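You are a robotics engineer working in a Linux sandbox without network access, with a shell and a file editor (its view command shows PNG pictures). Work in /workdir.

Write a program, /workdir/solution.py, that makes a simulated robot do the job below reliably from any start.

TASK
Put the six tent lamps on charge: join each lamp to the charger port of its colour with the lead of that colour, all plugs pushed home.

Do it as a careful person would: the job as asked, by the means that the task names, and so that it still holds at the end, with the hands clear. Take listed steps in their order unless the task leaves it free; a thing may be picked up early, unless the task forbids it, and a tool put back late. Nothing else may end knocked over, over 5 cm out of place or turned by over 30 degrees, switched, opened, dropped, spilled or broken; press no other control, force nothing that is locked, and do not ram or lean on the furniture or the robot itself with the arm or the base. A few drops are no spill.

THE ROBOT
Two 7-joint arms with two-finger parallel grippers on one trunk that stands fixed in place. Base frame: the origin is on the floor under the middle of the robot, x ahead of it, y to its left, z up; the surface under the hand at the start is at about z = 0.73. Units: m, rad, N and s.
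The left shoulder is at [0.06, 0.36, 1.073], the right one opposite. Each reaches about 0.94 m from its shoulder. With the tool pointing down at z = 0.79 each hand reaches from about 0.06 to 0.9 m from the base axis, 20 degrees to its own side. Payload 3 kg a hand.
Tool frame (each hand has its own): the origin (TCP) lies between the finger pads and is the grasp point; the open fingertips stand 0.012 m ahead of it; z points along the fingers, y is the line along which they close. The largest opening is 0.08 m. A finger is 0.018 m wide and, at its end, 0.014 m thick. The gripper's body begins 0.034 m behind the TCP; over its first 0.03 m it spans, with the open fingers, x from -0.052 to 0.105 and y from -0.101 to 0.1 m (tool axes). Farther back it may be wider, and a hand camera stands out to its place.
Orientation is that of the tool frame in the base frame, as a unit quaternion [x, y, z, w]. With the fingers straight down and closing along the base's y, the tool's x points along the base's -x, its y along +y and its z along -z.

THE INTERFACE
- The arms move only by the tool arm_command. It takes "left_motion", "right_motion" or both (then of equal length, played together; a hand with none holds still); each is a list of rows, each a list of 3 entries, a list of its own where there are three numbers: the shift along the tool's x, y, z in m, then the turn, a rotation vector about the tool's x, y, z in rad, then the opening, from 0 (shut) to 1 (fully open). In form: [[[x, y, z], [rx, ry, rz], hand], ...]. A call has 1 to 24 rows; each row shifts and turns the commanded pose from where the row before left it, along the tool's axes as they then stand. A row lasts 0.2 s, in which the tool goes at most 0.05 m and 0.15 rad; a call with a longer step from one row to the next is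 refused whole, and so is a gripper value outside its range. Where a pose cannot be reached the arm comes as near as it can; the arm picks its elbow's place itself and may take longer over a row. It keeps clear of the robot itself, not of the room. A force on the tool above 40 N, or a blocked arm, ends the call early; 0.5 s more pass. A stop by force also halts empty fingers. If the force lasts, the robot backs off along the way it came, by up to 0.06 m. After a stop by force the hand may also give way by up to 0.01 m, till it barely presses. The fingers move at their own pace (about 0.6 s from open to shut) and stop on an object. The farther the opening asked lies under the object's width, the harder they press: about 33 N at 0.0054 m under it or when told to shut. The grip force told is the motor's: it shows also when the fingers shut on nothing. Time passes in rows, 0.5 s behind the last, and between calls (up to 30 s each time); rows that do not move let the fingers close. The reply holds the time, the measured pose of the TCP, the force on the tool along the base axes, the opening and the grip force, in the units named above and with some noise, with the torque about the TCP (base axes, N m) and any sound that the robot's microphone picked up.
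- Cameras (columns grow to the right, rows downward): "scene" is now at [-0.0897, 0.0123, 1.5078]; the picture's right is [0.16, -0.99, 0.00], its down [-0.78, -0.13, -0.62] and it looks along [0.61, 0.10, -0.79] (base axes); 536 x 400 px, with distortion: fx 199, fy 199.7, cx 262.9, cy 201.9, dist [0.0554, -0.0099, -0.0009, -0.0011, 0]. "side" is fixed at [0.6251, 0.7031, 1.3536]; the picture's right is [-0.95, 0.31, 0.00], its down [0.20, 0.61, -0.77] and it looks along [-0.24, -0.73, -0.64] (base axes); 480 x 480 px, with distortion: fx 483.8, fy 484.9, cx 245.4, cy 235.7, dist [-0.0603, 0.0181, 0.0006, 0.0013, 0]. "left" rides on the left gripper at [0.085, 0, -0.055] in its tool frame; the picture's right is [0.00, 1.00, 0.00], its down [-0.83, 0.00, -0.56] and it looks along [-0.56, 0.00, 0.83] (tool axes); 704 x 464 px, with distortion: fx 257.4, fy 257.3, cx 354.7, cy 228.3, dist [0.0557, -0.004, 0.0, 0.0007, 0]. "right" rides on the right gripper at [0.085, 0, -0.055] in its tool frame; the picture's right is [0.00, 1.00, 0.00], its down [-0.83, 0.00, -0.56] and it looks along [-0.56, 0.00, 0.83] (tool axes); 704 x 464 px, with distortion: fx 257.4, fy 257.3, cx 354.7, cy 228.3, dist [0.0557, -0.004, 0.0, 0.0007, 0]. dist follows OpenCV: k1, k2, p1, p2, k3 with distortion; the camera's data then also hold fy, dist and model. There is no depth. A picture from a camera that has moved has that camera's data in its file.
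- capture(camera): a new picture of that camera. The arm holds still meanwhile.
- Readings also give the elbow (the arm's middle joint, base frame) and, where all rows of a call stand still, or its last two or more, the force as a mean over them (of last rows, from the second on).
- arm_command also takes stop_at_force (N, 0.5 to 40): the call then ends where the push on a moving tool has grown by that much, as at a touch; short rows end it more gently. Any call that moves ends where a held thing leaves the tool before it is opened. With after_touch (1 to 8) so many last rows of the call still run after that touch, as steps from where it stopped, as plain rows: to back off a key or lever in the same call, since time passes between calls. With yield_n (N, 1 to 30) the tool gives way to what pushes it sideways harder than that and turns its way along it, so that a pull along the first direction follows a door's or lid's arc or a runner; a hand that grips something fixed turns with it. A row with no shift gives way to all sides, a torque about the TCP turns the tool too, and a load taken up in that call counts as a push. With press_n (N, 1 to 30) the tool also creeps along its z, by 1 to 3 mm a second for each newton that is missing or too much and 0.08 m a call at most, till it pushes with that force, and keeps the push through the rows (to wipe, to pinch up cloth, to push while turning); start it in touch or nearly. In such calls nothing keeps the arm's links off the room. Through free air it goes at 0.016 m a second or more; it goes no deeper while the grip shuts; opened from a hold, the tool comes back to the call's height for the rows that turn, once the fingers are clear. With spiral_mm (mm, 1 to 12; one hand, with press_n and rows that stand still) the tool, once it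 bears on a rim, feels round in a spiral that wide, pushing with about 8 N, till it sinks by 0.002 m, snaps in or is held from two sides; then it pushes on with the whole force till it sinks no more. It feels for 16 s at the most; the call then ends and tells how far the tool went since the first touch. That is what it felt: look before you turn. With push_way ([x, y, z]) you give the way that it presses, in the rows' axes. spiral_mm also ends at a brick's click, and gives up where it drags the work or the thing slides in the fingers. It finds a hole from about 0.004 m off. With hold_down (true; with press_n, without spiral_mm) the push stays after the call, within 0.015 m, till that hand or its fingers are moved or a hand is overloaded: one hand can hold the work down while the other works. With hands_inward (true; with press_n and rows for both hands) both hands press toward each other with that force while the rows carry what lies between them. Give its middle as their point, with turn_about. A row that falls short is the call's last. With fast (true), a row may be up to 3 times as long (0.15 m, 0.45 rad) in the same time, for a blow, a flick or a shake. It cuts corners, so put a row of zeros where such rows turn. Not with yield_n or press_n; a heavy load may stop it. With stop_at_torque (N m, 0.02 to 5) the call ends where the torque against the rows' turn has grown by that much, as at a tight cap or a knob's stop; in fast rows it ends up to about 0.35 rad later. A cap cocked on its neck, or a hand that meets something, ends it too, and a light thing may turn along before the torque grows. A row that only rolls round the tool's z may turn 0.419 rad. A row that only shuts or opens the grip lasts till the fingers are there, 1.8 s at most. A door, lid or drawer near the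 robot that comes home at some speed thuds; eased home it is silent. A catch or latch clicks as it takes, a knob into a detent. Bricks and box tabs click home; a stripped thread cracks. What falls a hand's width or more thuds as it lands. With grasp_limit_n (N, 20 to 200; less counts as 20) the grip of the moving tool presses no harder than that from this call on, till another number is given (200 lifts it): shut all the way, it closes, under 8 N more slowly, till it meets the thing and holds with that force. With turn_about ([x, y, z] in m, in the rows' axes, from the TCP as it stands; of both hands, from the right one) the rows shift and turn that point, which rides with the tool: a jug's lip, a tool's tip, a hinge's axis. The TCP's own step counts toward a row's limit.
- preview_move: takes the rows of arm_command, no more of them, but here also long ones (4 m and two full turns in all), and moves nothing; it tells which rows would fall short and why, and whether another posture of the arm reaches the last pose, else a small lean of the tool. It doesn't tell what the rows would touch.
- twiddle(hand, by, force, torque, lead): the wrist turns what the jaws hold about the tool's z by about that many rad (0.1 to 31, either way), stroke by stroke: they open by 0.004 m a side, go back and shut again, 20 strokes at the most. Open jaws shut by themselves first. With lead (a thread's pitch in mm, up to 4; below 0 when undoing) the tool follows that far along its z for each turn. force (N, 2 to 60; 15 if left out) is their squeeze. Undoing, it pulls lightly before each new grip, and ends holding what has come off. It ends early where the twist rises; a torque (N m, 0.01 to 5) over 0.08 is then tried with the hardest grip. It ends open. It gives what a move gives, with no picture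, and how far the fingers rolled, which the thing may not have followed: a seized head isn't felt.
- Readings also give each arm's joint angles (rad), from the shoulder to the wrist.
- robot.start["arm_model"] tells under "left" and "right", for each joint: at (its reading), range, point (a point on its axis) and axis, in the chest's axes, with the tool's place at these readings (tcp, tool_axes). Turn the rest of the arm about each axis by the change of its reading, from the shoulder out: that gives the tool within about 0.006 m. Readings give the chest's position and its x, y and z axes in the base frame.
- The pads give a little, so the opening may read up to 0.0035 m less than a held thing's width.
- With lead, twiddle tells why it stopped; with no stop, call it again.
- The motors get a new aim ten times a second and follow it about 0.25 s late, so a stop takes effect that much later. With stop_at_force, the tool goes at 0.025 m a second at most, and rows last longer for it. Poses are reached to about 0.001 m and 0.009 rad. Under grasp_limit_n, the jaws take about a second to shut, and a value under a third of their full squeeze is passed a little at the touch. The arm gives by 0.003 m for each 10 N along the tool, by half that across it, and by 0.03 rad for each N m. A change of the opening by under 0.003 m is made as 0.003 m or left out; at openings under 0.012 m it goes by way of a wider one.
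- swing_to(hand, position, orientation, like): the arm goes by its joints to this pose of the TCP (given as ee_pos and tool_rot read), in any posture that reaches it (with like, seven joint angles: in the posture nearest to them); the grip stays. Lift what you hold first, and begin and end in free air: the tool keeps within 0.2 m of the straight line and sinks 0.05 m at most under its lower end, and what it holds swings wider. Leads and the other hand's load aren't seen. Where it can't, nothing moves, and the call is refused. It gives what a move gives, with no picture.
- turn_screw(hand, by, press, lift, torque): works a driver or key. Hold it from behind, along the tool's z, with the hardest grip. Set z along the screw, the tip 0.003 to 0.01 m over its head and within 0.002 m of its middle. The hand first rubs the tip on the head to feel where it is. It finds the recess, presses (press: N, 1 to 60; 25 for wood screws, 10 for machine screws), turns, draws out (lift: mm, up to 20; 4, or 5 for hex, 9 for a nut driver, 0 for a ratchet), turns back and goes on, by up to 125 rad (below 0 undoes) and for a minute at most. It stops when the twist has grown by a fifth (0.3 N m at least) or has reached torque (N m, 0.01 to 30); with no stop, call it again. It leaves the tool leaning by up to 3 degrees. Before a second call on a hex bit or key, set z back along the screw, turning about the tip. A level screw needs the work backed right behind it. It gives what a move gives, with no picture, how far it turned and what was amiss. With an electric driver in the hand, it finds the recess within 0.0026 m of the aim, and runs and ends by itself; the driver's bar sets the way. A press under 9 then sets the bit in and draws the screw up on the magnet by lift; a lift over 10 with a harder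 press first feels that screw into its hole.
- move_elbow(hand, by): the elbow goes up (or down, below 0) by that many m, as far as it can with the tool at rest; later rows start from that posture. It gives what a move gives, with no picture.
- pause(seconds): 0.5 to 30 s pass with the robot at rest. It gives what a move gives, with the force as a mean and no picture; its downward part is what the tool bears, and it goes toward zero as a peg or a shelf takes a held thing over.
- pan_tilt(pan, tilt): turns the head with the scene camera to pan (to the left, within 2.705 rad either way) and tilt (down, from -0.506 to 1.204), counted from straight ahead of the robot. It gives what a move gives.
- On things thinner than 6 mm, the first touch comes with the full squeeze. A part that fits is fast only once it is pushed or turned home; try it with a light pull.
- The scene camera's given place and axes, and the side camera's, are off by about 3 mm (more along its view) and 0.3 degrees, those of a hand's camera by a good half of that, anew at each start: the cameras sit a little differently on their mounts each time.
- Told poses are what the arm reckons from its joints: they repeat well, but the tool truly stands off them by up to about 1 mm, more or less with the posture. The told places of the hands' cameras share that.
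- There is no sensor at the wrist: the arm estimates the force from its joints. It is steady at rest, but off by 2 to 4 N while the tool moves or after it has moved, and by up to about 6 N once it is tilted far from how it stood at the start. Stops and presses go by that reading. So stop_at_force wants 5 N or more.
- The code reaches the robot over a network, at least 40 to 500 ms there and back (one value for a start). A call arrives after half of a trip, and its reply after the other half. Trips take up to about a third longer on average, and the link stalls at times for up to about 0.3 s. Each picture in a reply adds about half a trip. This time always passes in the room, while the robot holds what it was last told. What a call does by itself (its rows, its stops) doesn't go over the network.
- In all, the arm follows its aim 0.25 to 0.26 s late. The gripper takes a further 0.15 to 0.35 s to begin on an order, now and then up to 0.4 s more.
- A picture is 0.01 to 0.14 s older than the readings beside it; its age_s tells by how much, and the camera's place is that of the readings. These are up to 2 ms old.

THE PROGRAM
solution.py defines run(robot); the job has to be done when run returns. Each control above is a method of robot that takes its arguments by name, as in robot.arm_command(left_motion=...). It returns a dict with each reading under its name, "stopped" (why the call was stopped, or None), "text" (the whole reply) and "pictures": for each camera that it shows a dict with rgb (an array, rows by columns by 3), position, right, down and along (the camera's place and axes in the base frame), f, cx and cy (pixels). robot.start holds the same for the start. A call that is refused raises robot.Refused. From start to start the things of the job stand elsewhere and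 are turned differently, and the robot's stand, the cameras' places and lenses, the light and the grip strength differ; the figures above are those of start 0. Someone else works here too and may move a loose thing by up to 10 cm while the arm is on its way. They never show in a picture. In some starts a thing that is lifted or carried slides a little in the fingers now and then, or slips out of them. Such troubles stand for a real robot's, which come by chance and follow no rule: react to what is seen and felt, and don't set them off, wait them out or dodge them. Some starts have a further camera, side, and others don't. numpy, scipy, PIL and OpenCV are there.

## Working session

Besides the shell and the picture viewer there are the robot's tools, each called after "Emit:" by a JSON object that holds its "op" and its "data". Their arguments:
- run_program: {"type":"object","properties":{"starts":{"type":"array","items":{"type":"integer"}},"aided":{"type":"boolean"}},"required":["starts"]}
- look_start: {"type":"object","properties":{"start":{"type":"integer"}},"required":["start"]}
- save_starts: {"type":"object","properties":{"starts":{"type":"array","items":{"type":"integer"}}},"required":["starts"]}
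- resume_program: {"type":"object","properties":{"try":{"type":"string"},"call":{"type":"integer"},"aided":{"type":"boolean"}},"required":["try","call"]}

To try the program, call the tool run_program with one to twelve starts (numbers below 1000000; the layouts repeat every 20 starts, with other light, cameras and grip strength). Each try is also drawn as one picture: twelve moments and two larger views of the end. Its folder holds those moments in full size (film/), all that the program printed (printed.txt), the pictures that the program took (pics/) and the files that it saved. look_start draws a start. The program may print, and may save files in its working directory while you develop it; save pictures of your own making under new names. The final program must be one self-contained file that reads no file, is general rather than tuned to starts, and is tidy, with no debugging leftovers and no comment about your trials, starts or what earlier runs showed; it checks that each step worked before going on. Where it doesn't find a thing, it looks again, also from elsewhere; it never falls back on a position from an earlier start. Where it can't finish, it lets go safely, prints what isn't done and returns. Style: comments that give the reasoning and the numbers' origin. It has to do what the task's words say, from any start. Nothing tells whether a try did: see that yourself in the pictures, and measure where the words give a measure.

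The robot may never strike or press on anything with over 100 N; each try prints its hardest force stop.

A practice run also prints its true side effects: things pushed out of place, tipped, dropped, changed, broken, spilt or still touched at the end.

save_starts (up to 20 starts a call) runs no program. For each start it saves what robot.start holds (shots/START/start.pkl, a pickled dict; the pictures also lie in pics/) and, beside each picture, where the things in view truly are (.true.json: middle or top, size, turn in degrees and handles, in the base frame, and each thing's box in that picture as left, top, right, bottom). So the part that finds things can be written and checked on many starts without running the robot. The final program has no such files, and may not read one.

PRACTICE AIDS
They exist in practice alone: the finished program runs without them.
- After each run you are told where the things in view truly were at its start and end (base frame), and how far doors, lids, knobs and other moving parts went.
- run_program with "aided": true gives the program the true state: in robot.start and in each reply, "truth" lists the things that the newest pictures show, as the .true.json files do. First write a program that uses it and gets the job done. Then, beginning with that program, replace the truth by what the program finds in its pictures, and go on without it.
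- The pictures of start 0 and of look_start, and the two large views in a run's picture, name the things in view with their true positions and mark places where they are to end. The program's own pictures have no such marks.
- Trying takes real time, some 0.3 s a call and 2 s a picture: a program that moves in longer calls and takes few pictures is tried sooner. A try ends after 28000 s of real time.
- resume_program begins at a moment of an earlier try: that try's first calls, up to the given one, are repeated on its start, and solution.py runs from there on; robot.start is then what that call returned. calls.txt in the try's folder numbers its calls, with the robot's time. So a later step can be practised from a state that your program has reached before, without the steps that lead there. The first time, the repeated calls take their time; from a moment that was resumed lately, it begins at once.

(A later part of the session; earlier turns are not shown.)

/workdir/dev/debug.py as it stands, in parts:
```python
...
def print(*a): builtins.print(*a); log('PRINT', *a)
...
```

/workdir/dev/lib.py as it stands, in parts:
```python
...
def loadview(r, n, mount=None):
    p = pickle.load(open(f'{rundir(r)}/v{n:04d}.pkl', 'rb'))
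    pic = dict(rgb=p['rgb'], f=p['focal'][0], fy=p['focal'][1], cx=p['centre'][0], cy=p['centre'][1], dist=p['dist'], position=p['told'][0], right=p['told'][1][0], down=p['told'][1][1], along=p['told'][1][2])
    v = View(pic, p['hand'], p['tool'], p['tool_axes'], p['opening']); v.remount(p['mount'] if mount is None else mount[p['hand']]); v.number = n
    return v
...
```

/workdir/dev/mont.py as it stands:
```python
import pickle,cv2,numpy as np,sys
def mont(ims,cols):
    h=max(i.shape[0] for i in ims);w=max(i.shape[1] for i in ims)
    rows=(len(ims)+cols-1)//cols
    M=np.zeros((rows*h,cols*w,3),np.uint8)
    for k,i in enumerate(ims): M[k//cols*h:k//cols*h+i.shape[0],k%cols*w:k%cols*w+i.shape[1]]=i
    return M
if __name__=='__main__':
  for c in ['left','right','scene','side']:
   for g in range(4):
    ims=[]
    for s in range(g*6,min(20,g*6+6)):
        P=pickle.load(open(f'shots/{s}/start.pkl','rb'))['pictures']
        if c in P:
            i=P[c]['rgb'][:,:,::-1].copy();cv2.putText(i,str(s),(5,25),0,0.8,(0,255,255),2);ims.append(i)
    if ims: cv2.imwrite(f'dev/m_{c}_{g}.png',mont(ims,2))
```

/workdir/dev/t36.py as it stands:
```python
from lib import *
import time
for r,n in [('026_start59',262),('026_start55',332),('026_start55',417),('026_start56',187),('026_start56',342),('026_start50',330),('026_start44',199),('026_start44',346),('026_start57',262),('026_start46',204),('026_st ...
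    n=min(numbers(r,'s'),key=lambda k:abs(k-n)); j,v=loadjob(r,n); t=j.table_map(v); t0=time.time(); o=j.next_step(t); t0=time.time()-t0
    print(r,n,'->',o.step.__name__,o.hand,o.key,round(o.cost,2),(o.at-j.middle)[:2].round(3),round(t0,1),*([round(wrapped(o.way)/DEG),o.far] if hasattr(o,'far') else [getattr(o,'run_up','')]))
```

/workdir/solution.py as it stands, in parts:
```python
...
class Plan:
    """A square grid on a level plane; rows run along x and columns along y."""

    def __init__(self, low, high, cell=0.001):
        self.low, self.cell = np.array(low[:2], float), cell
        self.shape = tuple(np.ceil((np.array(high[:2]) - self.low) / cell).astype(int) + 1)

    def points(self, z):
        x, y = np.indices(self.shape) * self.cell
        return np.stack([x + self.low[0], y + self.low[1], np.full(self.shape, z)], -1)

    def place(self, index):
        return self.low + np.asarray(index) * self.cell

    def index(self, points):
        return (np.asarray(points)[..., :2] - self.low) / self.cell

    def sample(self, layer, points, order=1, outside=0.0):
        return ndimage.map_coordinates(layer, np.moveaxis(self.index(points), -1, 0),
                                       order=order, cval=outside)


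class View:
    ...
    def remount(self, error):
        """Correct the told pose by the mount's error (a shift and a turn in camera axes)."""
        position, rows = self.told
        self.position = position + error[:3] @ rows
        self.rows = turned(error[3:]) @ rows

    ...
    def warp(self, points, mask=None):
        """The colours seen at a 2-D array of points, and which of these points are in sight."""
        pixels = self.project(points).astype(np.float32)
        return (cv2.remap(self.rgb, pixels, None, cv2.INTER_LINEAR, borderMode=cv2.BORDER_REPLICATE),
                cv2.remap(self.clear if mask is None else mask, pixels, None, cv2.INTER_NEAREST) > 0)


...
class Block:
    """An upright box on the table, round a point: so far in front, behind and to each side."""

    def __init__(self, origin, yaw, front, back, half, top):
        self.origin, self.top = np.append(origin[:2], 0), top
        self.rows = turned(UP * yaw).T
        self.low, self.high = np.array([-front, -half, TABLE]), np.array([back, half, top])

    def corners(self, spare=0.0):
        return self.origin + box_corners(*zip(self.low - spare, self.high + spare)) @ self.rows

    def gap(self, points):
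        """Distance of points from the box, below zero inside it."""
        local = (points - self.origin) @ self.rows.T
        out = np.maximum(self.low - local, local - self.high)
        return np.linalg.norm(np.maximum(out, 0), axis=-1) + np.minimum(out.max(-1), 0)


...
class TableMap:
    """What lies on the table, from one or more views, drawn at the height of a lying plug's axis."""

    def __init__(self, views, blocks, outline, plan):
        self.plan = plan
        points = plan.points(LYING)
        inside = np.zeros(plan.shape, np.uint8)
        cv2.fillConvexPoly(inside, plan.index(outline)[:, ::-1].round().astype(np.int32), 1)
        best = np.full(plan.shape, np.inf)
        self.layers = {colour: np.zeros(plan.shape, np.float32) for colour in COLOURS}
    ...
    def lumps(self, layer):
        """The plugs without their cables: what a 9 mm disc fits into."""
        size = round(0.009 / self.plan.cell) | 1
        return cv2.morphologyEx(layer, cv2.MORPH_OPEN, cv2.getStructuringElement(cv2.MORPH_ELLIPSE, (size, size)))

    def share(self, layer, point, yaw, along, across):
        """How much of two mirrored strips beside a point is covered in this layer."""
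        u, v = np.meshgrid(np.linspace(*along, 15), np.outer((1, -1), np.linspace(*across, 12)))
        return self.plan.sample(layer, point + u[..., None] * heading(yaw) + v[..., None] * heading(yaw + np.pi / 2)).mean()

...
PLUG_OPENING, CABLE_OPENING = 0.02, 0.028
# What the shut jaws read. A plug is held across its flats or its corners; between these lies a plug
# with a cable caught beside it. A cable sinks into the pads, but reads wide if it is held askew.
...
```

```bash
cd /workdir; cp -r src dev/src_v5; cp solution.py dev/solution_027.py; cp dev/debug.py dev/debug_v5.py; rm src/*.py
cat > src/a_head.py <<'EOF'
"""Put six tent lamps on charge: join each lamp to the charger port of its colour with the lead of that colour.

The two hand cameras find the twelve holes and are calibrated on them. Then the table is mapped from above before
every step, and the cheapest of these steps is made:

    connect      take a lying plug and push it into its port or, if the other end is in, into its lamp
    rake         push a plug that lies too near the charger out into the open
    move_lead    lift a lead by its cable and lay it out, where neither plug can be reached
    lay_again    unplug a lead whose free end can't be taken, and lay it anew
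    press_again  push once more on a plug that may not be home

A step checks itself by sight, by the width of the jaws, by touch and by the snap of the latch. If a check fails, the
hand puts down what it holds, and the next map decides how to go on.

Units are m, rad and N. The robot's figures come from its description and its arm model. The sizes and colours of
leads, lamps and charger are measured on the parts; their places all come from the pictures.
"""
import functools
import itertools
from types import SimpleNamespace as Record

import cv2
import numpy as np
from scipy import ndimage, optimize, spatial
from scipy.spatial.transform import Rotation


# ----------------------------------------------------------------------------------------------------------- geometry

DEG = np.pi / 180
UP = np.array([0.0, 0.0, 1.0])
DOWN = np.diag([-1.0, 1.0, -1.0])       # the tool's axes with the fingers straight down
TABLE = 0.73                            # height of the table top, from the robot's description


def turned(vector):
    return Rotation.from_rotvec(vector).as_matrix()


def heading(angle):
    return np.array([np.cos(angle), np.sin(angle), 0.0])


def wrapped(angle):
    return (angle + np.pi) % (2 * np.pi) - np.pi


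def ramp(value, low, high):
    """0 up to low, 1 from high on, and a straight line between."""
    return np.clip((value - low) / (high - low), 0.0, 1.0)


def box_corners(xs, ys, zs):
    return np.array(list(itertools.product(xs, ys, zs)), float)


def pose_at(point, yaw=0.0, pitch=0.0):
    """A pose is x, y, z, yaw, pitch, roll. With all angles zero the fingers point down and close along y. Pitch above
    zero swings the fingertips toward the camera's side. Yaw is not wrapped, so a straight blend of two poses never
    turns the wrist through its stop."""
    return np.array([*point, yaw, pitch, 0.0], float)


def axes(pose):
    return Rotation.from_euler('ZXY', pose[[3, 5, 4]]).as_matrix() @ DOWN


def shifted(pose, shift):
    return pose + np.r_[shift, 0.0, 0.0, 0.0]


def blend(first, last, step=0.045):
    """Poses from first (left out) to last, a little closer together than the 0.05 m and 0.15 rad that a row may go.
    Under a roll, yaw and pitch are no longer square to each other; the two small terms allow for that."""
    change = last - first
    yaw, pitch, roll = abs(change[3:])
    turn = np.linalg.norm(change[3:]) + 0.4 * (min(yaw, roll) + abs(np.sin(last[5] + first[5])) * min(yaw, pitch))
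    count = max(1, int(np.ceil(max(np.linalg.norm(change[:3]) / step, turn / 0.14) - 1e-9)))
    return [first + change * (i + 1) / count for i in range(count)]
EOF
cat > src/b_view.py <<'EOF'


# ----------------------------------------------------------------------------------------------------------- pictures

class Plan:
    """A square grid on a level plane; rows run along x and columns along y."""

    def __init__(self, low, high, cell=0.001):
        self.low, self.cell = np.array(low[:2], float), cell
        self.shape = tuple(np.ceil((np.array(high[:2]) - self.low) / cell).astype(int) + 1)

    def points(self, z):
        x, y = np.indices(self.shape) * self.cell
        return np.stack([x + self.low[0], y + self.low[1], np.full(self.shape, z)], -1)

    def place(self, index):
        return self.low + np.asarray(index) * self.cell

    def index(self, points):
        return (np.asarray(points)[..., :2] - self.low) / self.cell

    def sample(self, layer, points, order=1):
        return ndimage.map_coordinates(layer, np.moveaxis(self.index(points), -1, 0), order=order)

    def at(self, layer, point):
        return self.sample(layer, point[None])[0]

    def blurred(self, layer, sigma):
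        return cv2.GaussianBlur(layer, (0, 0), sigma / self.cell)


class View:
    """A picture of a hand camera, with its geometry and with the hand itself masked out."""

    def __init__(self, picture, hand, pose, opening):
        self.hand = hand
        self.rgb = np.asarray(picture['rgb'], np.float32)
        self.focal = np.array([picture['f'], picture.get('fy', picture['f'])])
        self.centre = np.array([picture['cx'], picture['cy']])
        self.dist = np.array(picture.get('dist', np.zeros(5)), float)
        self.told = (np.array(picture['position'], float),
                     np.array([picture['right'], picture['down'], picture['along']], float))
        self.position, self.rows = self.told
        self.clear = np.ones(self.rgb.shape[:2], np.uint8)
        self.clear[-36:] = 0                      # the palm fills the lowest rows
        for side in (1, -1):
            # A finger with 3 mm to spare: its 18 x 14 mm end, and the root that widens toward the palm.
            inner = opening / 2 - 0.003
            finger = np.r_[box_corners((-0.012, 0.012), (side * inner, side * (inner + 0.02)), (0.015,)),
                           box_corners((-0.014, 0.016), (side * inner, side * (inner + 0.035)), (-0.04,))]
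            self.hide(pose[:3] + finger @ axes(pose).T, self.clear)

    def remount(self, error):
        """Correct the told pose by the mount's error (a shift and a turn in camera axes)."""
        position, rows = self.told
        self.position = position + error[:3] @ rows
        self.rows = turned(error[3:]) @ rows

    def project(self, points):
        """Pixels by OpenCV's lens model. Its polynomial is valid only out to the picture's corners, at a squared
        radius of 2.7, so points beyond are kept from folding back in."""
        local = (np.asarray(points) - self.position) @ self.rows.T
        depth = np.maximum(local[..., 2], 1e-4)
        x, y = np.clip(local[..., 0] / depth, -2.5, 2.5), np.clip(local[..., 1] / depth, -2.5, 2.5)
        k1, k2, p1, p2, k3 = self.dist
        r2 = x * x + y * y
        held = np.minimum(r2, 3.0)
        gain = 1 + held * (k1 + held * (k2 + held * k3))
        return np.stack([x * gain + 2 * p1 * x * y + p2 * (r2 + 2 * x * x),
                         y * gain + p1 * (r2 + 2 * y * y) + 2 * p2 * x * y], -1) * self.focal + self.centre

    def on_plane(self, pixel, z):
        matrix = np.array([[self.focal[0], 0, self.centre[0]], [0, self.focal[1], self.centre[1]], [0, 0, 1]])
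        flat = cv2.undistortPoints(np.array(pixel, float).reshape(1, 1, 2), matrix, self.dist)
        ray = np.append(flat.ravel(), 1) @ self.rows
        return self.position + ray * (z - self.position[2]) / ray[2]

    def hide(self, corners, mask):
        """Blank out the convex body with these corners in a mask."""
        ahead = corners[(corners - self.position) @ self.rows[2] > 0.005]
        if len(ahead) >= 3:
            cv2.fillConvexPoly(mask, cv2.convexHull(self.project(ahead).round().astype(np.int32)), 0)

    def warp(self, points, mask=None):
        """The colours seen at a 2-D array of points, and which of these points are in sight."""
        pixels = self.project(points).astype(np.float32)
        return (cv2.remap(self.rgb, pixels, None, cv2.INTER_LINEAR, borderMode=cv2.BORDER_REPLICATE),
                cv2.remap(self.clear if mask is None else mask, pixels, None, cv2.INTER_NEAREST) > 0)
EOF
cat > src/c_holes.py <<'EOF'


# ------------------------------------------------------------------------------------------------------------ colours

# Hue (degrees) and chroma of the five paints, measured against the grey of the table.
PAINT = {'red': (0, 0.85), 'orange': (31, 1.0), 'yellow': (55, 0.88), 'green': (137, 0.6), 'blue': (222, 1.05)}
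COLOURS = (*PAINT, 'white')


def table_grey(view):
    """The white balance. The table is most of what lies 15 degrees or more under the horizon and is neither black
    nor coloured; paint and floor are more than a third saturated."""
    rows, columns = np.indices(view.clear.shape)[:, ::4, ::4]
    rays = np.dstack([(np.dstack([columns, rows]) - view.centre) / view.focal, np.ones(rows.shape)]) @ view.rows
    pixels = view.rgb[::4, ::4][(view.clear[::4, ::4] > 0) & (rays[..., 2] < -0.25)]
    high, low = pixels.max(1), pixels.min(1)
    pale = pixels[(high - low < 0.33 * high) & (high > 60)]
    return np.median(pale if len(pale) > 200 else pixels, axis=0).astype(np.float32)


def paint_layers(rgb, grey, light=1.0):
    """How much each pixel (0 to 1) shows each colour; light is the table's local brightness.

    Half of a paint's chroma counts in full, as a cable is only 3 px wide and blurs into the table. The ramps begin
    above the table's grain and the camera's noise."""
    relative = (rgb / grey).astype(np.float32)
    hue, saturation, value = np.moveaxis(cv2.cvtColor(relative, cv2.COLOR_RGB2HSV), -1, 0)
    away = np.array([np.abs((hue - own + 180) % 360 - 180) for own, _ in PAINT.values()])
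    nearest = np.where(away.min(0) < 40, away.argmin(0), -1)
    chroma = saturation * value / light
    layers = {name: (nearest == i) * ramp(chroma / full, 0.17, 0.5) * ramp(saturation, 0.15, 0.25)
              for i, (name, (_, full)) in enumerate(PAINT.items())}
    # White is about 1.5 times as bright as the table, unless the sensor clips before that.
    top = np.minimum(1.5, 252 / (grey.max() * light))
    layers['white'] = (ramp(relative.min(-1) / light, 1 + 0.2 * (top - 1), 1 + 0.7 * (top - 1))
                       * (1 - ramp(saturation, 0.17, 0.25)))
    return {name: layer.astype(np.float32) for name, layer in layers.items()}


# -------------------------------------------------------------------------------------------------------------- holes

# The height of the face round a hole, and the radius of the painted disc on it. A hole's key is (kind, colour).
FACE = {'port': TABLE + 0.069, 'lamp': TABLE + 0.094}
DISC = {'port': 0.0145, 'lamp': 0.026}
HOLES = [(kind, colour) for colour in COLOURS for kind in FACE]


def mate(key):
    """The hole for the other end of the same lead."""
    return 'lamp' if key[0] == 'port' else 'port', key[1]


def circle(radius):
    return radius * np.array([heading(angle) for angle in np.arange(16) * np.pi / 8])


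def find_holes(view, grey):
    """Open holes in sight: a dark dot in an evenly painted disc. Gives {key: pixel}."""
    level = (FACE['port'] + FACE['lamp']) / 2
    reach = np.clip(4 * (view.position[2] - level), 0.01, 0.42)     # flatter than 1 in 4, a view shows no dot
    plan = Plan(view.position - reach, view.position + reach)
    rgb, seen = view.warp(plan.points(level))
    # A dot is darker than all of a ring 7 mm from its middle, which a line or an edge is not.
    bright = plan.blurred(rgb.max(-1), 0.001)
    ring = cv2.circle(np.zeros((15, 15), np.uint8), (7, 7), 7, 1, 1)
    depth = 1 - bright / np.maximum(cv2.erode(bright, ring), 1)
    peaks = (depth > 0.15) & (depth == cv2.dilate(depth, np.ones((9, 9), np.uint8))) & seen
    found = {}
    for index, kind in itertools.product(np.argwhere(peaks), DISC):
        centre = view.on_plane(view.project(np.append(plan.place(index), level)), FACE[kind])
        colour, score = rate_disc(view, grey, centre, kind)
        if score > found.get((kind, colour), (0,))[0]:
            found[kind, colour] = (score, dot_centre(view, centre))
    return {key: view.project(point) for key, (_, point) in found.items()}


def rate_disc(view, grey, centre, kind):
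    """The colour of the disc round a dot, and how well it fits this kind of hole (0 if not at all). It is probed on
    three rings: beside the dot, well inside the rim and well outside it."""
    colours, visible = view.warp(centre + np.array([circle(r) for r in (0.007, 0.72 * DISC[kind], 1.25 * DISC[kind])]))
    if not visible[0].all() or visible.mean() < 0.75:
        return None, 0
    paint = np.median(colours[0], axis=0)
    alike = np.linalg.norm(colours - paint, axis=-1) < 0.17 * np.linalg.norm(paint)     # shading stays within this
    inside, outside = alike[:2][visible[:2]].mean(), alike[2][visible[2]].mean()
    layers = paint_layers(paint[None, None], grey)
    colour = max(layers, key=lambda name: layers[name][0, 0])
    if kind == 'lamp':      # seen at a slant, it shows its painted side along half of its rim
        ends = outside < 0.6
    else:                   # a port has the charger's dark top round it
        ends = outside < 0.4 and ((colours[2] / grey).max(-1) < 1.1).mean() > 0.6
    return colour, inside - 0.5 * outside if inside > 0.85 and ends and layers[colour][0, 0] > 0.5 else 0


def dot_centre(view, point):
    """The middle of the dark dot near this point, to a fraction of a pixel: the centroid of what is darker than the
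    paint, in a window twice the dot's size."""
    for _ in range(3):
        points = Plan(point - 0.0055, point + 0.0055, 0.00025).points(point[2])
        bright = view.warp(points)[0].sum(-1)
        inside = np.linalg.norm(points - point, axis=-1) < 0.0052
        weight = np.maximum(0.88 * np.percentile(bright[inside], 80) - bright, 0) * inside + 1e-9
        point = np.tensordot(weight, points, 2) / weight.sum()
    return point


def adjust(sightings):
    """Fit the holes and the errors of both cameras' mounts to sightings (view, key, pixel).

    The mounts are said to be off by about 1.5 mm and 0.003 rad, and a dot is found to half a pixel. Views with the
    wrist turned differently separate the mounts from the holes' places. Gives the holes and each hand's correction."""
    agree = 0.012           # a third of the ports' spacing, and more than a mount can account for
    keys = sorted({key for _, key, _ in sightings})
    first = {}
    for key in keys:        # begin from the sighting that most others agree with
        places = np.array([view.on_plane(pixel, FACE[key[0]]) for view, k, pixel in sightings[::-1] if k == key])
        first[key] = places[(spatial.distance.cdist(places, places) < agree).sum(1).argmax()]
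    sightings = [(view, key, pixel) for view, key, pixel in sightings
                 if np.linalg.norm(view.on_plane(pixel, FACE[key[0]]) - first[key]) < agree]
    views = {view for view, _, _ in sightings}
    spread = np.tile([0.0015] * 3 + [0.003] * 3, 2)

    def unpack(x):
        mounts = dict(zip(('left', 'right'), (x[:12] * spread).reshape(2, 6)))
        for view in views:
            view.remount(mounts[view.hand])
        return {key: first[key] + 0.001 * np.append(xy, 0) for key, xy in zip(keys, x[12:].reshape(-1, 2))}, mounts

    def misfit(x):
        holes, _ = unpack(x)
        return np.concatenate([x[:12]] + [(view.project(holes[key]) - pixel) / 0.5 for view, key, pixel in sightings])

    return unpack(optimize.least_squares(misfit, np.zeros(12 + 2 * len(keys)), loss='soft_l1', f_scale=2.0).x)
EOF
cat > src/d_table.py <<'EOF'


# --------------------------------------------------------------------------------------- the row of charger and lamps

class Block:
    """An upright box on the table, round a point: so far in front, behind and to each side."""

    def __init__(self, origin, yaw, front, back, half, top):
        self.origin = np.append(origin[:2], 0)
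        self.rows = turned(UP * yaw).T
        self.low, self.high = np.array([-front, -half, TABLE]), np.array([back, half, top])

    def corners(self, spare):
        return self.origin + box_corners(*zip(self.low - spare, self.high + spare)) @ self.rows

    def gap(self, points):
        """Distance of points from the box, below zero inside it."""
        local = (points - self.origin) @ self.rows.T
        out = np.maximum(self.low - local, local - self.high)
        return np.linalg.norm(np.maximum(out, 0), axis=-1) + np.minimum(out.max(-1), 0)


def row_blocks(holes, filled):
    """The charger, the lamps, their racks and the standing plugs, each by its outer size round its holes."""
    ports = np.array([point for (kind, _), point in holes.items() if kind == 'port'])
    yaw = -np.arctan(np.polyfit(ports[:, 1], ports[:, 0], 1)[0])
    blocks = [Block(ports.mean(0), yaw, 0.029, 0.075, 0.12, FACE['port'])]
    for key, point in holes.items():
        if key[0] == 'lamp':
            blocks += [Block(point, 0, 0.029, 0.029, 0.029, FACE['lamp']),
                       Block(point, 0, 0.042, 0.042, 0.046, TABLE + 0.022)]
        if key in filled:
            blocks.append(Block(point, 0, 0.007, 0.007, 0.007, point[2] + 0.04))
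    return blocks


def table_outline(views, point):
    """Corners of as much of the table as the views show round this point: the largest surface that has the table's
    grey, give or take shadows and gloss."""
    plan = Plan(point - [0.45, 0.95, 0], point + [0.45, 0.95, 0], 0.002)
    wood = np.zeros(plan.shape, np.uint8)
    for view in views:
        rgb, seen = view.warp(plan.points(TABLE))
        relative = plan.blurred(rgb, 0.002) / table_grey(view)
        high, low = relative.max(-1), relative.min(-1)
        wood |= seen & (high - low < 0.13 * high) & (low > 0.62) & (high < 1.45)
    # Drop specks under 10 mm, bridge the leads (18 mm), then cut off all that is narrower than 42 mm.
    for operation, cells in ((cv2.MORPH_OPEN, 5), (cv2.MORPH_CLOSE, 9), (cv2.MORPH_OPEN, 21)):
        wood = cv2.morphologyEx(wood, operation, np.ones((cells, cells), np.uint8))
    parts, _ = ndimage.label(wood)
    inner = ndimage.binary_erosion(parts == np.bincount(parts[parts > 0]).argmax(), iterations=3)
    return plan.place(cv2.convexHull(np.argwhere(inner).astype(np.int32))[:, 0])


# ------------------------------------------------------------------------------------------------- leads on the table

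# A plug, along its axis from the middle of its body: the pin's tip, the body's ends, and the end of the strain
# relief. The body is 13 mm square, the pin 4.6 mm and the cable 4 mm thick.
PIN_TIP, BODY, RELIEF = 0.023, 0.0138, 0.024
PIN = PIN_TIP - BODY
LYING = TABLE + 0.0065
CABLE_LENGTH = 0.43
# Under a blur of this width a cable keeps 0.3 of its colour, a plug 0.75 and two plugs side by side 0.95.
PLUG_BLUR = 0.0055


class TableMap:
    """What lies on the table, from one or more views, drawn at the height of a lying plug's axis."""

    def __init__(self, views, blocks, outline, plan):
        self.plan = plan
        points = plan.points(LYING)
        inside = np.zeros(plan.shape, np.uint8)
        cv2.fillConvexPoly(inside, plan.index(outline)[:, ::-1].round().astype(np.int32), 1)
        self.inland = ndimage.distance_transform_edt(inside) * plan.cell        # distance from the table's edge
        self.layers = {colour: np.zeros(plan.shape, np.float32) for colour in COLOURS}
        self.eye = np.zeros(plan.shape + (3,), np.float32)                      # where each place was seen from
        finest = np.full(plan.shape, np.inf)
        for view in views:
            clear = view.clear.copy()
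            for block in blocks:
                view.hide(block.corners(0.002), clear)
            rgb, seen = view.warp(points, clear)
            # Each place comes from the view with the smallest pixels there. Over 3 mm a pixel, a cable is lost.
            sight = points - view.position
            pixel = np.linalg.norm(sight, axis=-1) ** 2 / -sight[..., 2] / view.focal[0]
            seen &= (inside > 0) & (pixel < 0.0031)
            if not seen.any():
                continue
            # Shading and vignetting change slowly. The upper quartile over 0.1 m follows them, and neither the leads
            # nor their shadows.
            grey = table_grey(view)
            bright = (rgb / grey).min(-1)
            skip = round(0.005 / plan.cell)
            coarse = np.where(seen, bright, np.median(bright[seen]))[::skip, ::skip]
            light = cv2.resize(ndimage.percentile_filter(coarse, 72, size=21), plan.shape[::-1]).clip(0.5)
            use = seen & (pixel < finest)
            for colour, layer in paint_layers(rgb, grey, light).items():
                self.layers[colour][use] = layer[use]
            finest[use], self.eye[use] = pixel[use], view.position
        self.seen = np.isfinite(finest)

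    def leads(self, without=None):
        return np.minimum(sum(layer for colour, layer in self.layers.items() if colour != without), 1)

    def crowd(self, colour):
        """How much of the other leads lies within a finger's width of each place."""
        return self.plan.blurred(self.leads(without=colour), 0.018)

    def lumps(self, layer):
        """The plugs without their cables: what a 9 mm disc fits into."""
        size = round(0.009 / self.plan.cell) | 1
        return cv2.morphologyEx(layer, cv2.MORPH_OPEN, cv2.getStructuringElement(cv2.MORPH_ELLIPSE, (size, size)))

    def share(self, layer, point, yaw, along, across):
        """How much of two mirrored strips beside a point is covered in this layer."""
        u, v = np.meshgrid(np.linspace(*along, 15), np.outer((1, -1), np.linspace(*across, 12)))
        strips = point + u[..., None] * heading(yaw) + v[..., None] * heading(yaw + np.pi / 2)
        return self.plan.sample(layer, strips).mean()

    @functools.cached_property
    def solids(self):
        """Each lead's cells. Patches under 50 mm2 (12 mm of cable) are colour fringes. White needs twice that, as
        the pins of all leads look white."""
        solids = {}
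        for colour, layer in self.layers.items():
            mask = self.plan.blurred(layer, 0.001) > 0.35
            parts, _ = ndimage.label(mask, np.ones((3, 3)))
            area = np.bincount(parts.ravel())[parts] * self.plan.cell ** 2
            solids[colour] = mask & (area > (110.5e-6 if colour == 'white' else 50.5e-6))
        return solids

    def others(self, colour):
        return np.any([self.solids[name] for name in COLOURS if name != colour], axis=0)

    def lie(self, colour):
        """How this lead lies among the others. Each one that passes over it cuts its picture in two; gaps of up to
        two cable widths with nothing in them, and what is out of sight, are not cuts."""
        own, others = self.solids[colour], self.others(colour)
        joined = ndimage.binary_dilation(own, iterations=4) & ~ndimage.binary_dilation(others) | own
        pieces, _ = ndimage.label(np.pad(joined | ~self.seen, 1, constant_values=True), np.ones((3, 3)))
        pieces = pieces[1:-1, 1:-1]
        touching = np.unique(pieces[own & ndimage.binary_dilation(others, iterations=4)])
        return Record(touched=len(touching) > 0, covered=max(len(touching) - 1, 0),
                      centre=self.plan.place(np.argwhere(own).mean(0) if own.any() else 0),
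                      bare_from=lambda point: (pieces[own] == self.plan.sample(pieces, point[None], order=0)).mean())

    def cable_points(self, colour):
        """Points 5 mm apart along the middle of this lead's cable, each with the cable's direction."""
        plan, layer = self.plan, self.layers[colour]
        thin = (plan.blurred(layer, 0.0015) > 0.45) & (plan.blurred(layer, PLUG_BLUR) < 0.45)
        cells = plan.place(np.argwhere(thin & (self.inland > 0.02)))
        found = []
        for place in cells:
            if all(np.linalg.norm(place - point[:2]) > 0.005 for point, _ in found):
                near = cells[np.linalg.norm(cells - place, axis=1) < 0.009]
                if len(near) * plan.cell ** 2 > 35e-6:        # half of the 18 x 4 mm that a cable fills here
                    spread, ways = np.linalg.eigh(np.cov(near.T))
                    if spread[1] > 4 * spread[0]:             # at least twice as long as wide
                        found.append((np.append(near.mean(0), TABLE), np.arctan2(ways[1, 1], ways[0, 1])))
        return found

    def plug_misfit(self, colour, spot, eye):
        """Seen minus expected outline of a plug at spot = (x, y, direction of its pin), scaled so that the squares
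        add up to the share of the outline that is wrong."""
        u, v = np.mgrid[-0.029:0.0281:0.001, -0.012:0.0121:0.001]
        along, across = heading(spot[2])[:2], heading(spot[2] + np.pi / 2)[:2]
        # Seen at a slant, the sides add to the outline, evenly about its middle. The body's section is a 7 mm square
        # with 3 mm of rounding on it.
        slant = (spot[:2] - eye[:2]) / (eye[2] - LYING)
        sideways, endways = abs(slant @ across), abs(slant @ along)
        round_gain = np.hypot(1, sideways)

        def bar(low, high, half):       # with edges as soft as a pixel
            return np.prod([ramp(d, -0.0012, 0.0012) for d in (u - low, high - u, half - abs(v))], axis=0)

        body = bar(-BODY - 0.005 * endways, BODY + 0.004 * endways, 0.0035 * (1 + sideways) + 0.003 * round_gain)
        relief = bar(-RELIEF, 0, (0.0045 + 0.13 * (u + BODY)) * round_gain)      # tapers from 9 to 6.5 mm
        shape = np.maximum.reduce([body, relief, bar(-0.04, 0, 0.002 * round_gain)])
        pin = bar(BODY - 0.002, PIN_TIP, 0.0023 * round_gain) * (1 - shape)
        points = spot[:2] + u[..., None] * along + v[..., None] * across
        seen = {name: self.plan.sample(layer, points) for name, layer in self.layers.items()}
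        own = seen[colour]
        # What is missing counts less where another lead lies across the plug.
        across_it = np.minimum(sum(seen[name] for name in COLOURS if name != colour), 1)
        misfit = (own - shape - (pin if colour == 'white' else 0)) * (1 - 0.6 * shape * across_it)
        # The lead's other plug may lie right beside this one; then the surplus on that one side counts less.
        flanks = [(side * v > 0) * (abs(u) < BODY) * (1 - shape) for side in (1, -1)]
        lopsided = np.subtract(*((own * flank).sum() / (flank.sum() + 1) for flank in flanks))
        misfit[(misfit > 0) & (np.sign(lopsided) * v > 0.005)] *= 1 - 0.7 * ramp(abs(lopsided), 0.15, 0.4)
        return np.append(misfit, 0.7 * pin * (1 - seen['white'])) / np.sqrt((shape ** 2).sum())

    def fit_plug(self, colour, spot, eye):
        """The plug that fits best near a spot. The slope is probed in steps of 0.3 mm (3 % of an unknown that begins
        at 10 mm), which span the picture's grain."""
        scale = np.array([0.001, 0.001, 0.07])        # 0.07 rad move the body's ends by 1 mm
        fit = optimize.least_squares(lambda x: self.plug_misfit(colour, spot + (x - 10) * scale, eye),
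                                     np.full(3, 10.0), diff_step=0.03, xtol=2e-3, ftol=1e-3, max_nfev=20)
        x, y, yaw = spot + (fit.x - 10) * scale
        return Record(colour=colour, point=np.array([x, y, LYING]), yaw=wrapped(yaw), quality=1 - 2 * fit.cost)

    def plugs(self, colour, count):
        """The best fits of a lying plug of this colour, at most count of them. The thickest places are searched in
        steps of 3 mm and 15 degrees, and the ten best guesses that differ are refined."""
        skip = round(0.003 / self.plan.cell)
        thick = (self.plan.blurred(self.layers[colour], PLUG_BLUR) * self.seen)[::skip, ::skip]
        cells = np.argwhere((thick > 0.5) & (thick > 0.8 * ndimage.maximum_filter(thick, 7)))
        guesses = [(np.append(self.plan.place(index), yaw), self.eye[tuple(index)])
                   for index in skip * cells[np.argsort(-thick[tuple(cells.T)])[:120]]
                   for yaw in np.arange(24) * np.pi / 12]
        best = []
        for spot, eye in sorted(guesses, key=lambda guess: (self.plug_misfit(colour, *guess) ** 2).sum()):
            if all(np.hypot(*(spot - other)[:2]) > 0.007 or abs(wrapped(spot - other)[2]) > 40 * DEG
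                   for other, _ in best):
                best.append((spot, eye))
        found, taken = [], np.full((1, 3), np.inf)
        for plug in sorted((self.fit_plug(colour, *guess) for guess in best[:10]), key=lambda plug: -plug.quality):
            # A plug fits by two thirds or more, which crossing cables do not. Two plugs can't overlap.
            axis = plug.point + np.outer((-0.009, 0, 0.009), heading(plug.yaw))
            if plug.quality > 0.65 and spatial.distance.cdist(axis, taken).min() > 0.0105:
                found, taken = found + [plug], np.r_[taken, axis]
        return found[:count]
EOF
cat > src/e_rig.py <<'EOF'


# ---------------------------------------------------------------------------------------------------------- the robot

SIDE = {'left': 1, 'right': -1}
OTHER = {'left': 'right', 'right': 'left'}
FULL_OPENING = 0.08
CAMERA = np.array([0.085, 0.0, -0.055])      # the hand camera's place in the tool frame
# Shoulder to wrist is 0.72 m with the arm straight and 0.18 m with the elbow at its stop; these keep a margin.
REACH, FOLDED = 0.70, 0.21
TOUCH = 8                                    # a force stop above the 2 to 6 N by which the reading may be off

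# The hand as spheres (x, y, z, radius) in the tool frame: the edges of the palm, the box on its back, the camera and
# the wrist.
HAND_BODY = np.array(
    [(x * s, y, z, 0.0) for y in np.linspace(-0.1, 0.1, 21) for s in (1, -1)
     for x, z in ((0.018, -0.034), (0.03, -0.055), (0.032, -0.08), (0.032, -0.1))]
    + [(-0.052, y, z, 0.0) for y in (-0.017, 0.017) for z in (-0.046, -0.07, -0.1)]
    + [(*CAMERA, 0.024), (0, 0, -0.13, 0.048), (0, 0, -0.17, 0.05), (0, 0, -0.22, 0.06)])


def hand_gap(pose, blocks, opening):
    """The least distance between the hand at this pose and the blocks. Two spheres cover each finger."""
    fingers = [(0, s * (opening / 2 + 0.007), z, 0.011) for s in (1, -1) for z in (0.004, -0.015)]
    body = np.r_[HAND_BODY, fingers]
    points = pose[:3] + body[:, :3] @ axes(pose).T
    return min((block.gap(points) - body[:, 3]).min() for block in blocks)


def camera_pose(place, yaw, pitch):
    """The pose that puts the hand's camera at this place."""
    pose = pose_at(place, yaw, pitch)
    return shifted(pose, -axes(pose) @ CAMERA)


def parked(hand):
    """High and beside its own shoulder, out of the other hand's way."""
    return pose_at([0.4, 0.55 * SIDE[hand], 1.1], 0, 20 * DEG)


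class Setback(Exception):
    """A step did not work; the job goes on from a new look at the table."""


def must(done, otherwise):
    if not done:
        raise Setback(otherwise)


class Rig:
    """Absolute poses on top of the robot's relative rows."""

    def __init__(self, robot):
        self.robot, self.reading = robot, robot.start
        self.aim = {hand: np.zeros(6) for hand in SIDE}               # the commanded poses
        self.aim = {hand: self.pose(hand) for hand in SIDE}
        self.opening = {hand: FULL_OPENING for hand in SIDE}          # what the next rows ask of the jaws
        self.mount = {hand: np.zeros(6) for hand in SIDE}             # the cameras' corrections
        self.shoulder = {hand: np.add(robot.start['chest position'], robot.start['arm_model'][hand]['point'][1])
                         for hand in SIDE}
        self.posture = {hand: robot.start[hand + '_joint angles'] for hand in SIDE}
        self.sounds = []

    def call(self, control, **arguments):
        """Use a control and keep its reply. False if it was refused, in which case nothing moved."""
        try:
            self.reading = control(**arguments)
        except self.robot.Refused:
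            return False
        self.sounds += [line for line in self.reading['text'].splitlines() if line.startswith('heard')]
        return True

    def heard(self, sound, since):
        return any(sound in line for line in self.sounds[since:])

    def pose(self, hand):
        """The measured pose, with the yaw on the same turn as the aim's."""
        turn = Rotation.from_quat(self.reading[hand + '_tool_rot']) * Rotation.from_matrix(DOWN)
        yaw, roll, pitch = turn.as_euler('ZXY')
        aim = self.aim[hand][3]
        return np.array([*self.reading[hand + '_ee_pos'], aim + wrapped(yaw - aim), pitch, roll])

    def width(self, hand):
        return self.reading[hand + '_grip_width']

    def force(self, hand):
        return np.array(self.reading[hand + '_ft_force'])

    def stretch(self, hand, pose):
        """From shoulder to wrist, which by the arm model is 0.207 m behind the TCP and 0.088 m to the side."""
        fingers = axes(pose)[:, 2]
        span = pose[:3] - 0.207 * fingers - self.shoulder[hand]
        return np.hypot(span @ fingers, np.linalg.norm(np.cross(span, fingers)) - 0.088)

    def in_reach(self, hand, pose, farthest=REACH - 0.02):
        """A pose in free air, moved by up to 0.3 m toward the shoulder or away from it till the arm can take it."""
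        outward = (pose[:3] - self.shoulder[hand]) * [1, 1, 0]
        for _ in range(60):
            stretch = self.stretch(hand, pose)
            if FOLDED < stretch < farthest:
                break
            pose = shifted(pose, (0.005 if stretch <= FOLDED else -0.005) * outward / np.linalg.norm(outward))
        return pose

    def row(self, hand, first, last):
        frame = axes(first)
        return [((last - first)[:3] @ frame).tolist(),
                Rotation.from_matrix(frame.T @ axes(last)).as_rotvec().tolist(),
                float(self.opening[hand] / FULL_OPENING)]

    def track(self, hand, way, step=0.045):
        """Poses one row apart along a way, which bends round the shoulder where it comes too near."""
        poses = [self.aim[hand]]
        for first, last in zip((self.aim[hand], *way), way):
            for pose in blend(first, last, step):
                poses += blend(poses[-1], self.in_reach(hand, pose, np.inf), 0.049)
        return poses

    def play(self, tracks, **options):
        """Run tracks, 24 rows to a call. False if something stopped a hand on its way."""
        length = max(map(len, tracks.values()))
        tracks = {hand: poses + poses[-1:] * (length - len(poses)) for hand, poses in tracks.items()}
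        for at in range(0, length - 1, 24):
            parts = {hand: poses[at:at + 25] for hand, poses in tracks.items()}
            motions = {hand + '_motion': [self.row(hand, a, b) for a, b in zip(poses, poses[1:])]
                       for hand, poses in parts.items()}
            if not self.call(self.robot.arm_command, **motions, **options):
                return False
            self.aim.update({hand: poses[-1] for hand, poses in parts.items()})
            # Rows count from the commanded pose, which the robot resets where it is held up.
            short = [hand for hand in parts
                     if self.reading['stopped'] or f'{hand} hand out of reach' in self.reading['text']]
            self.aim.update({hand: self.pose(hand) for hand in short})
            if short:
                return False
        return True

    def move(self, hand, *way, step=0.045, **options):
        """Go through these poses. A row lasts 0.2 s, so the step sets the speed."""
        return self.play({hand: self.track(hand, way, step)}, **options)

    def move_by(self, hand, shift, **options):
        return self.move(hand, shifted(self.aim[hand], shift), **options)

    def move_both(self, ways):
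        return self.play({hand: self.track(hand, way) for hand, way in ways.items()})

    def glide(self, hand, pose):
        """Move with a smooth start and stop. A hanging lead is a pendulum of 0.46 m with a period of 1.4 s; a
        raised-cosine speed over three periods (20 rows) leaves about 1 % of the way as swing."""
        first = self.aim[hand]
        time = np.linspace(0, 1, 1 + max(20, 2 * len(blend(first, pose))))[1:]
        shares = time - np.sin(2 * np.pi * time) / (2 * np.pi)
        return self.move(hand, *(first + share * (pose - first) for share in shares))

    def grip(self, hand, opening):
        """Gives the width that results. A stop by force halts the fingers, so they are told again."""
        for _ in range(3):
            self.opening[hand] = opening
            if self.play({hand: [self.aim[hand]] * 2}):
                break
        return self.width(hand)

    def swing_out_elbow(self, hand):
        """With the elbow upright, tilting the fingers forward bends the wrist back to its stop. With the elbow 0.18 m
        or more to one side, the wrist rolls over instead. Lowering it by 0.09 m swings it out that far."""
        line = self.aim[hand][:3] - self.shoulder[hand]
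        aside = np.cross(line, self.reading[hand + '_elbow'] - self.shoulder[hand])[2] / np.hypot(*line[:2])
        if abs(aside) < 0.18:
            self.call(self.robot.move_elbow, hand=hand, by=-0.09)

    def rise(self, hand, height):
        """Go straight up. If the elbow has strayed so low that it bars the way, raise it first."""
        for _ in range(3):
            left = height - self.aim[hand][2]
            if left < 0.005 or self.move(hand, self.in_reach(hand, shifted(self.aim[hand], left * UP))):
                return
            self.call(self.robot.move_elbow, hand=hand, by=0.2)

    def settle(self, hand, pose):
        """Go to a pose high in free air, in the upright posture that the arm had at first. This pose is absolute, so
        it also ends the drift that relative rows gather at every stop."""
        if self.call(self.robot.swing_to, hand=hand, position=pose[:3].tolist(), like=self.posture[hand],
                     orientation=Rotation.from_matrix(axes(pose)).as_quat().tolist()):
            self.aim[hand] = pose
            if self.reading['stopped']:
                self.aim[hand] = self.pose(hand)
        else:
            self.move(hand, pose)

    def look(self, hand):
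        view = View(self.robot.capture(camera=hand)['pictures'][hand], hand, self.pose(hand), self.width(hand))
        view.remount(self.mount[hand])
        return view
EOF
cat > src/f_grasps.py <<'EOF'


# -------------------------------------------------------------------------------------------------- ways to take hold

# A lying plug is taken with the fingers leaning 45 degrees over its cable. Leaning 45 degrees the other way then
# stands it upright, so no regrasp is needed. More lean would put the palm on the table. Less lean needs less room
# behind the plug, but lowers the camera at the hole.
LEANS = (45 * DEG, 35 * DEG)
# Fingers that lean this way keep the 0.2 m wide palm off the row while their tips work right in front of it.
AWAY = -21 * DEG
# 3.5 mm beside a plug let the fingers in between neighbours. A cable gets more, as it may be taken askew.
PLUG_OPENING, CABLE_OPENING = 0.02, 0.028
# What the shut jaws read. A plug is held across its flats or its corners; between these lies a plug with a cable
# caught beside it. A cable sinks into the pads, but reads wide if it is held askew.
PLUG_WIDTHS = ((0.0105, 0.0145), (0.016, 0.0185))
CABLE_WIDTHS = ((0.0002, 0.02),)
CLEARANCE = 0.006       # between hand and row: the errors of the arm, of the holes' places and of the blocks' sizes
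RUN_UP = 0.042          # so far ahead of a grasp, the fingers come down clear of the pin of a plug that lies beside it
# From a level hand that holds one plug to the tip of the other one, which hangs under it.
HANG = np.array([0.05, 0.0, -0.455])


def wrist_yaw(hand, yaw):
    """The turn of this yaw that the wrist can do: 200 degrees inward, 160 outward."""
    return SIDE[hand] * (wrapped(SIDE[hand] * yaw + 20 * DEG) - 20 * DEG)


def plug_grasp(hand, point, yaw, lean):
    """The fingertips' lowest edge, 15 mm under the TCP, stays 1 mm over the table. The pads sit 6 mm behind the
    body's middle, so that the fingertips are still 4 mm off the face when the plug is home."""
    return pose_at([*(point - 0.006 * heading(yaw))[:2], TABLE + 0.016], wrist_yaw(hand, yaw + np.pi), lean)


def tips_at(hand, point, yaw, pitch):
    """The pose with the fingertips' lowest edge at this point: 12 mm ahead of the TCP, half a finger to one side."""
    pose = pose_at(point, wrist_yaw(hand, yaw), pitch)
    return shifted(pose, -axes(pose) @ [-0.009 * np.sign(pitch), 0, 0.012])


def backed_off(pose, distance):
    """Back along the fingers, and a little higher."""
    return shifted(pose, distance * (0.3 * UP - 0.8 * axes(pose)[:, 2]))


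def room(grasp, blocks):
    """The hand's least distance from the blocks at a plug grasp and on its way there."""
    return min(hand_gap(backed_off(grasp, distance), blocks, PLUG_OPENING) for distance in (0, 0.03, 0.06))


def hold_of(point, yaw, pose):
    """How a lying plug sits in a hand that has closed on it: the jaws centre it between them."""
    return Record(tip=(point + PIN_TIP * heading(yaw) - pose[:3]) @ axes(pose) * [1, 0, 1], lean=pose[4])


USUAL_HOLD = hold_of(LYING * UP, 0.0, plug_grasp('left', LYING * UP, 0.0, LEANS[0]))


def upright(hold, place):
    """The pose that holds a plug upright with its tip at this place."""
    pose = pose_at(place, 0, hold.lean - 90 * DEG)
    return shifted(pose, -axes(pose) @ hold.tip)
EOF
cat > src/g_scene.py <<'EOF'


# ------------------------------------------------------------------------------------------------------------ looking

class Scene:
    """What is known of the holes and the table, and the looks that keep it up to date."""

    def __init__(self, rig):
        self.rig = rig
        self.holes = {}             # key: the middle of the hole's mouth
        self.filled = set()         # the keys of the holes that have a plug in them
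        self.middle = None          # of the charger's ports
        self.outline = None         # of the table
        self.grey = {}              # each hand camera's white balance, for views that show no table

    def look_from(self, middle, apart, height, yaw, pitch):
        """A picture from each hand, the cameras so far to either side of a point and so high over the table."""
        rig = self.rig
        places = {hand: [middle[0], middle[1] + side * apart, TABLE + height] for hand, side in SIDE.items()}
        rig.move_both({hand: [rig.in_reach(hand, camera_pose(place, SIDE[hand] * yaw, pitch))]
                       for hand, place in places.items()})
        return [rig.look(hand) for hand in SIDE]

    def look_down(self, shift=(-0.06, 0.0), apart=0.2):
        """The cameras lean 34 degrees on the hands, so this pitch points them straight down. From 0.34 m each shows
        its half of the table at 1.3 mm a pixel, with the fingertips still 0.06 m over the standing cables."""
        return self.look_from(self.middle[:2] + shift, apart, 0.34, 0, 32 * DEG)

    def look_at_row(self):
        """With less pitch the fingers hide none of the row."""
        return self.look_from(self.middle[:2] - [0.04, 0], 0.18, 0.33, 0, 14 * DEG)

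    def find_row(self):
        """Find the twelve holes and the table, and calibrate the hand cameras on the holes. Gives views of the table."""
        views, sightings = [], []

        def survey(*where):
            for view in self.look_from(*where):
                views.append(view)
                sightings.extend((view, key, pixel) for key, pixel in find_holes(view, table_grey(view)).items())
            if sightings:
                self.holes, self.rig.mount = adjust(sightings)
            return [point for (kind, _), point in self.holes.items() if kind == 'port']

        # Search from the middle of the space that both arms reach, then from its corners.
        self.rig.opening = {hand: PLUG_OPENING for hand in SIDE}
        for middle in ((0.6, 0.0), (0.45, 0.1), (0.72, -0.1), (0.72, 0.15), (0.45, -0.15)):
            ports = survey(middle, 0.2, 0.4, 0, 12 * DEG)
            if len(ports) >= 4:
                break
        must(len(ports) >= 4, 'the charger was not found')
        # Look once with the wrists turned, for the calibration; then from place to place till all are seen twice.
        middle = np.mean(ports, axis=0)[:2]
        survey(middle - [0.01, 0], 0.2, 0.32, 70 * DEG, 20 * DEG)
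        for shift in ((-0.04, 0), (-0.08, 0.06), (-0.01, -0.06), (-0.08, -0.06), (-0.01, 0.06)):
            ports = survey(middle + shift, 0.18, 0.31, 0, 14 * DEG)
            if all(sum(seen == key for _, seen, _ in sightings) >= 2 for key in HOLES):
                break
        self.middle = np.mean(ports, axis=0)
        views += self.look_down()
        self.outline = table_outline(views, self.middle)
        self.grey = {view.hand: table_grey(view) for view in views[-2:]}
        return views[-2:]

    def review_holes(self, views):
        """A hole that shows open has no plug in it. One that shows elsewhere, by more than a view can err (3 mm) and
        by no more than someone may move a thing (0.1 m), has been moved."""
        for view in views:
            for key, pixel in find_holes(view, table_grey(view)).items():
                point = view.on_plane(pixel, FACE[key[0]])
                off = np.linalg.norm(point - self.holes.get(key, point + UP))
                if key in self.filled and off < 0.003:
                    self.filled.remove(key)
                elif key not in self.filled and 0.006 < off < 0.12:
                    self.holes[key] = point

    def blocks(self):
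        return row_blocks(self.holes, self.filled)

    def table_map(self, views):
        """From beyond the table's front edge to the row, and most of a lead's length past the outer lamps."""
        plan = Plan(self.middle - [0.34, 0.62, 0], self.middle + [0.04, 0.62, 0])
        return TableMap(views, self.blocks(), self.outline, plan)

    def close_up(self, hand, point):
        plan = Plan(point - 0.06, point + 0.06, 0.0005)
        return TableMap([self.rig.look(hand)], self.blocks(), self.outline, plan)

    def same_plug(self, hand, plug, within):
        """The plug as the hand sees it now, or None if it is not about where it was. One that lies 10 mm or more to
        the side is taken for its neighbour, which is at least a body's width away."""
        def off(other):
            return np.linalg.norm(other.point - plug.point)

        return min((other for other in self.close_up(hand, plug.point).plugs(plug.colour, 2)
                    if off(other) < within and abs(wrapped(other.yaw - plug.yaw)) < 25 * DEG
                    and abs((other.point - plug.point) @ heading(plug.yaw + np.pi / 2)) < 0.01), key=off, default=None)

    def cable_shift(self, hand, colour, point):
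        """From a point of a cable to where the hand sees the cable now: at most two cable widths."""
        shifts = [seen - point for seen, _ in self.close_up(hand, point).cable_points(colour)]
        must(any(np.linalg.norm(shift) < 0.008 for shift in shifts), 'the cable is not where it was')
        return min(shifts, key=np.linalg.norm)
EOF
cat > src/h_planner.py <<'EOF'


# ----------------------------------------------------------------------------------------------------------- choosing

# All steps are rated on one scale. Taking a free plug costs about 1. A step that only prepares another one costs 1.5
# more, and what is likely to fail (a cable under a finger, a repeat of a failure) about 3 more. What may disturb other
# leads or put one over the table's edge costs 4 to 6 more. The marks on that scale:
EASY = 2.5          # up to here, no preparing step could be cheaper
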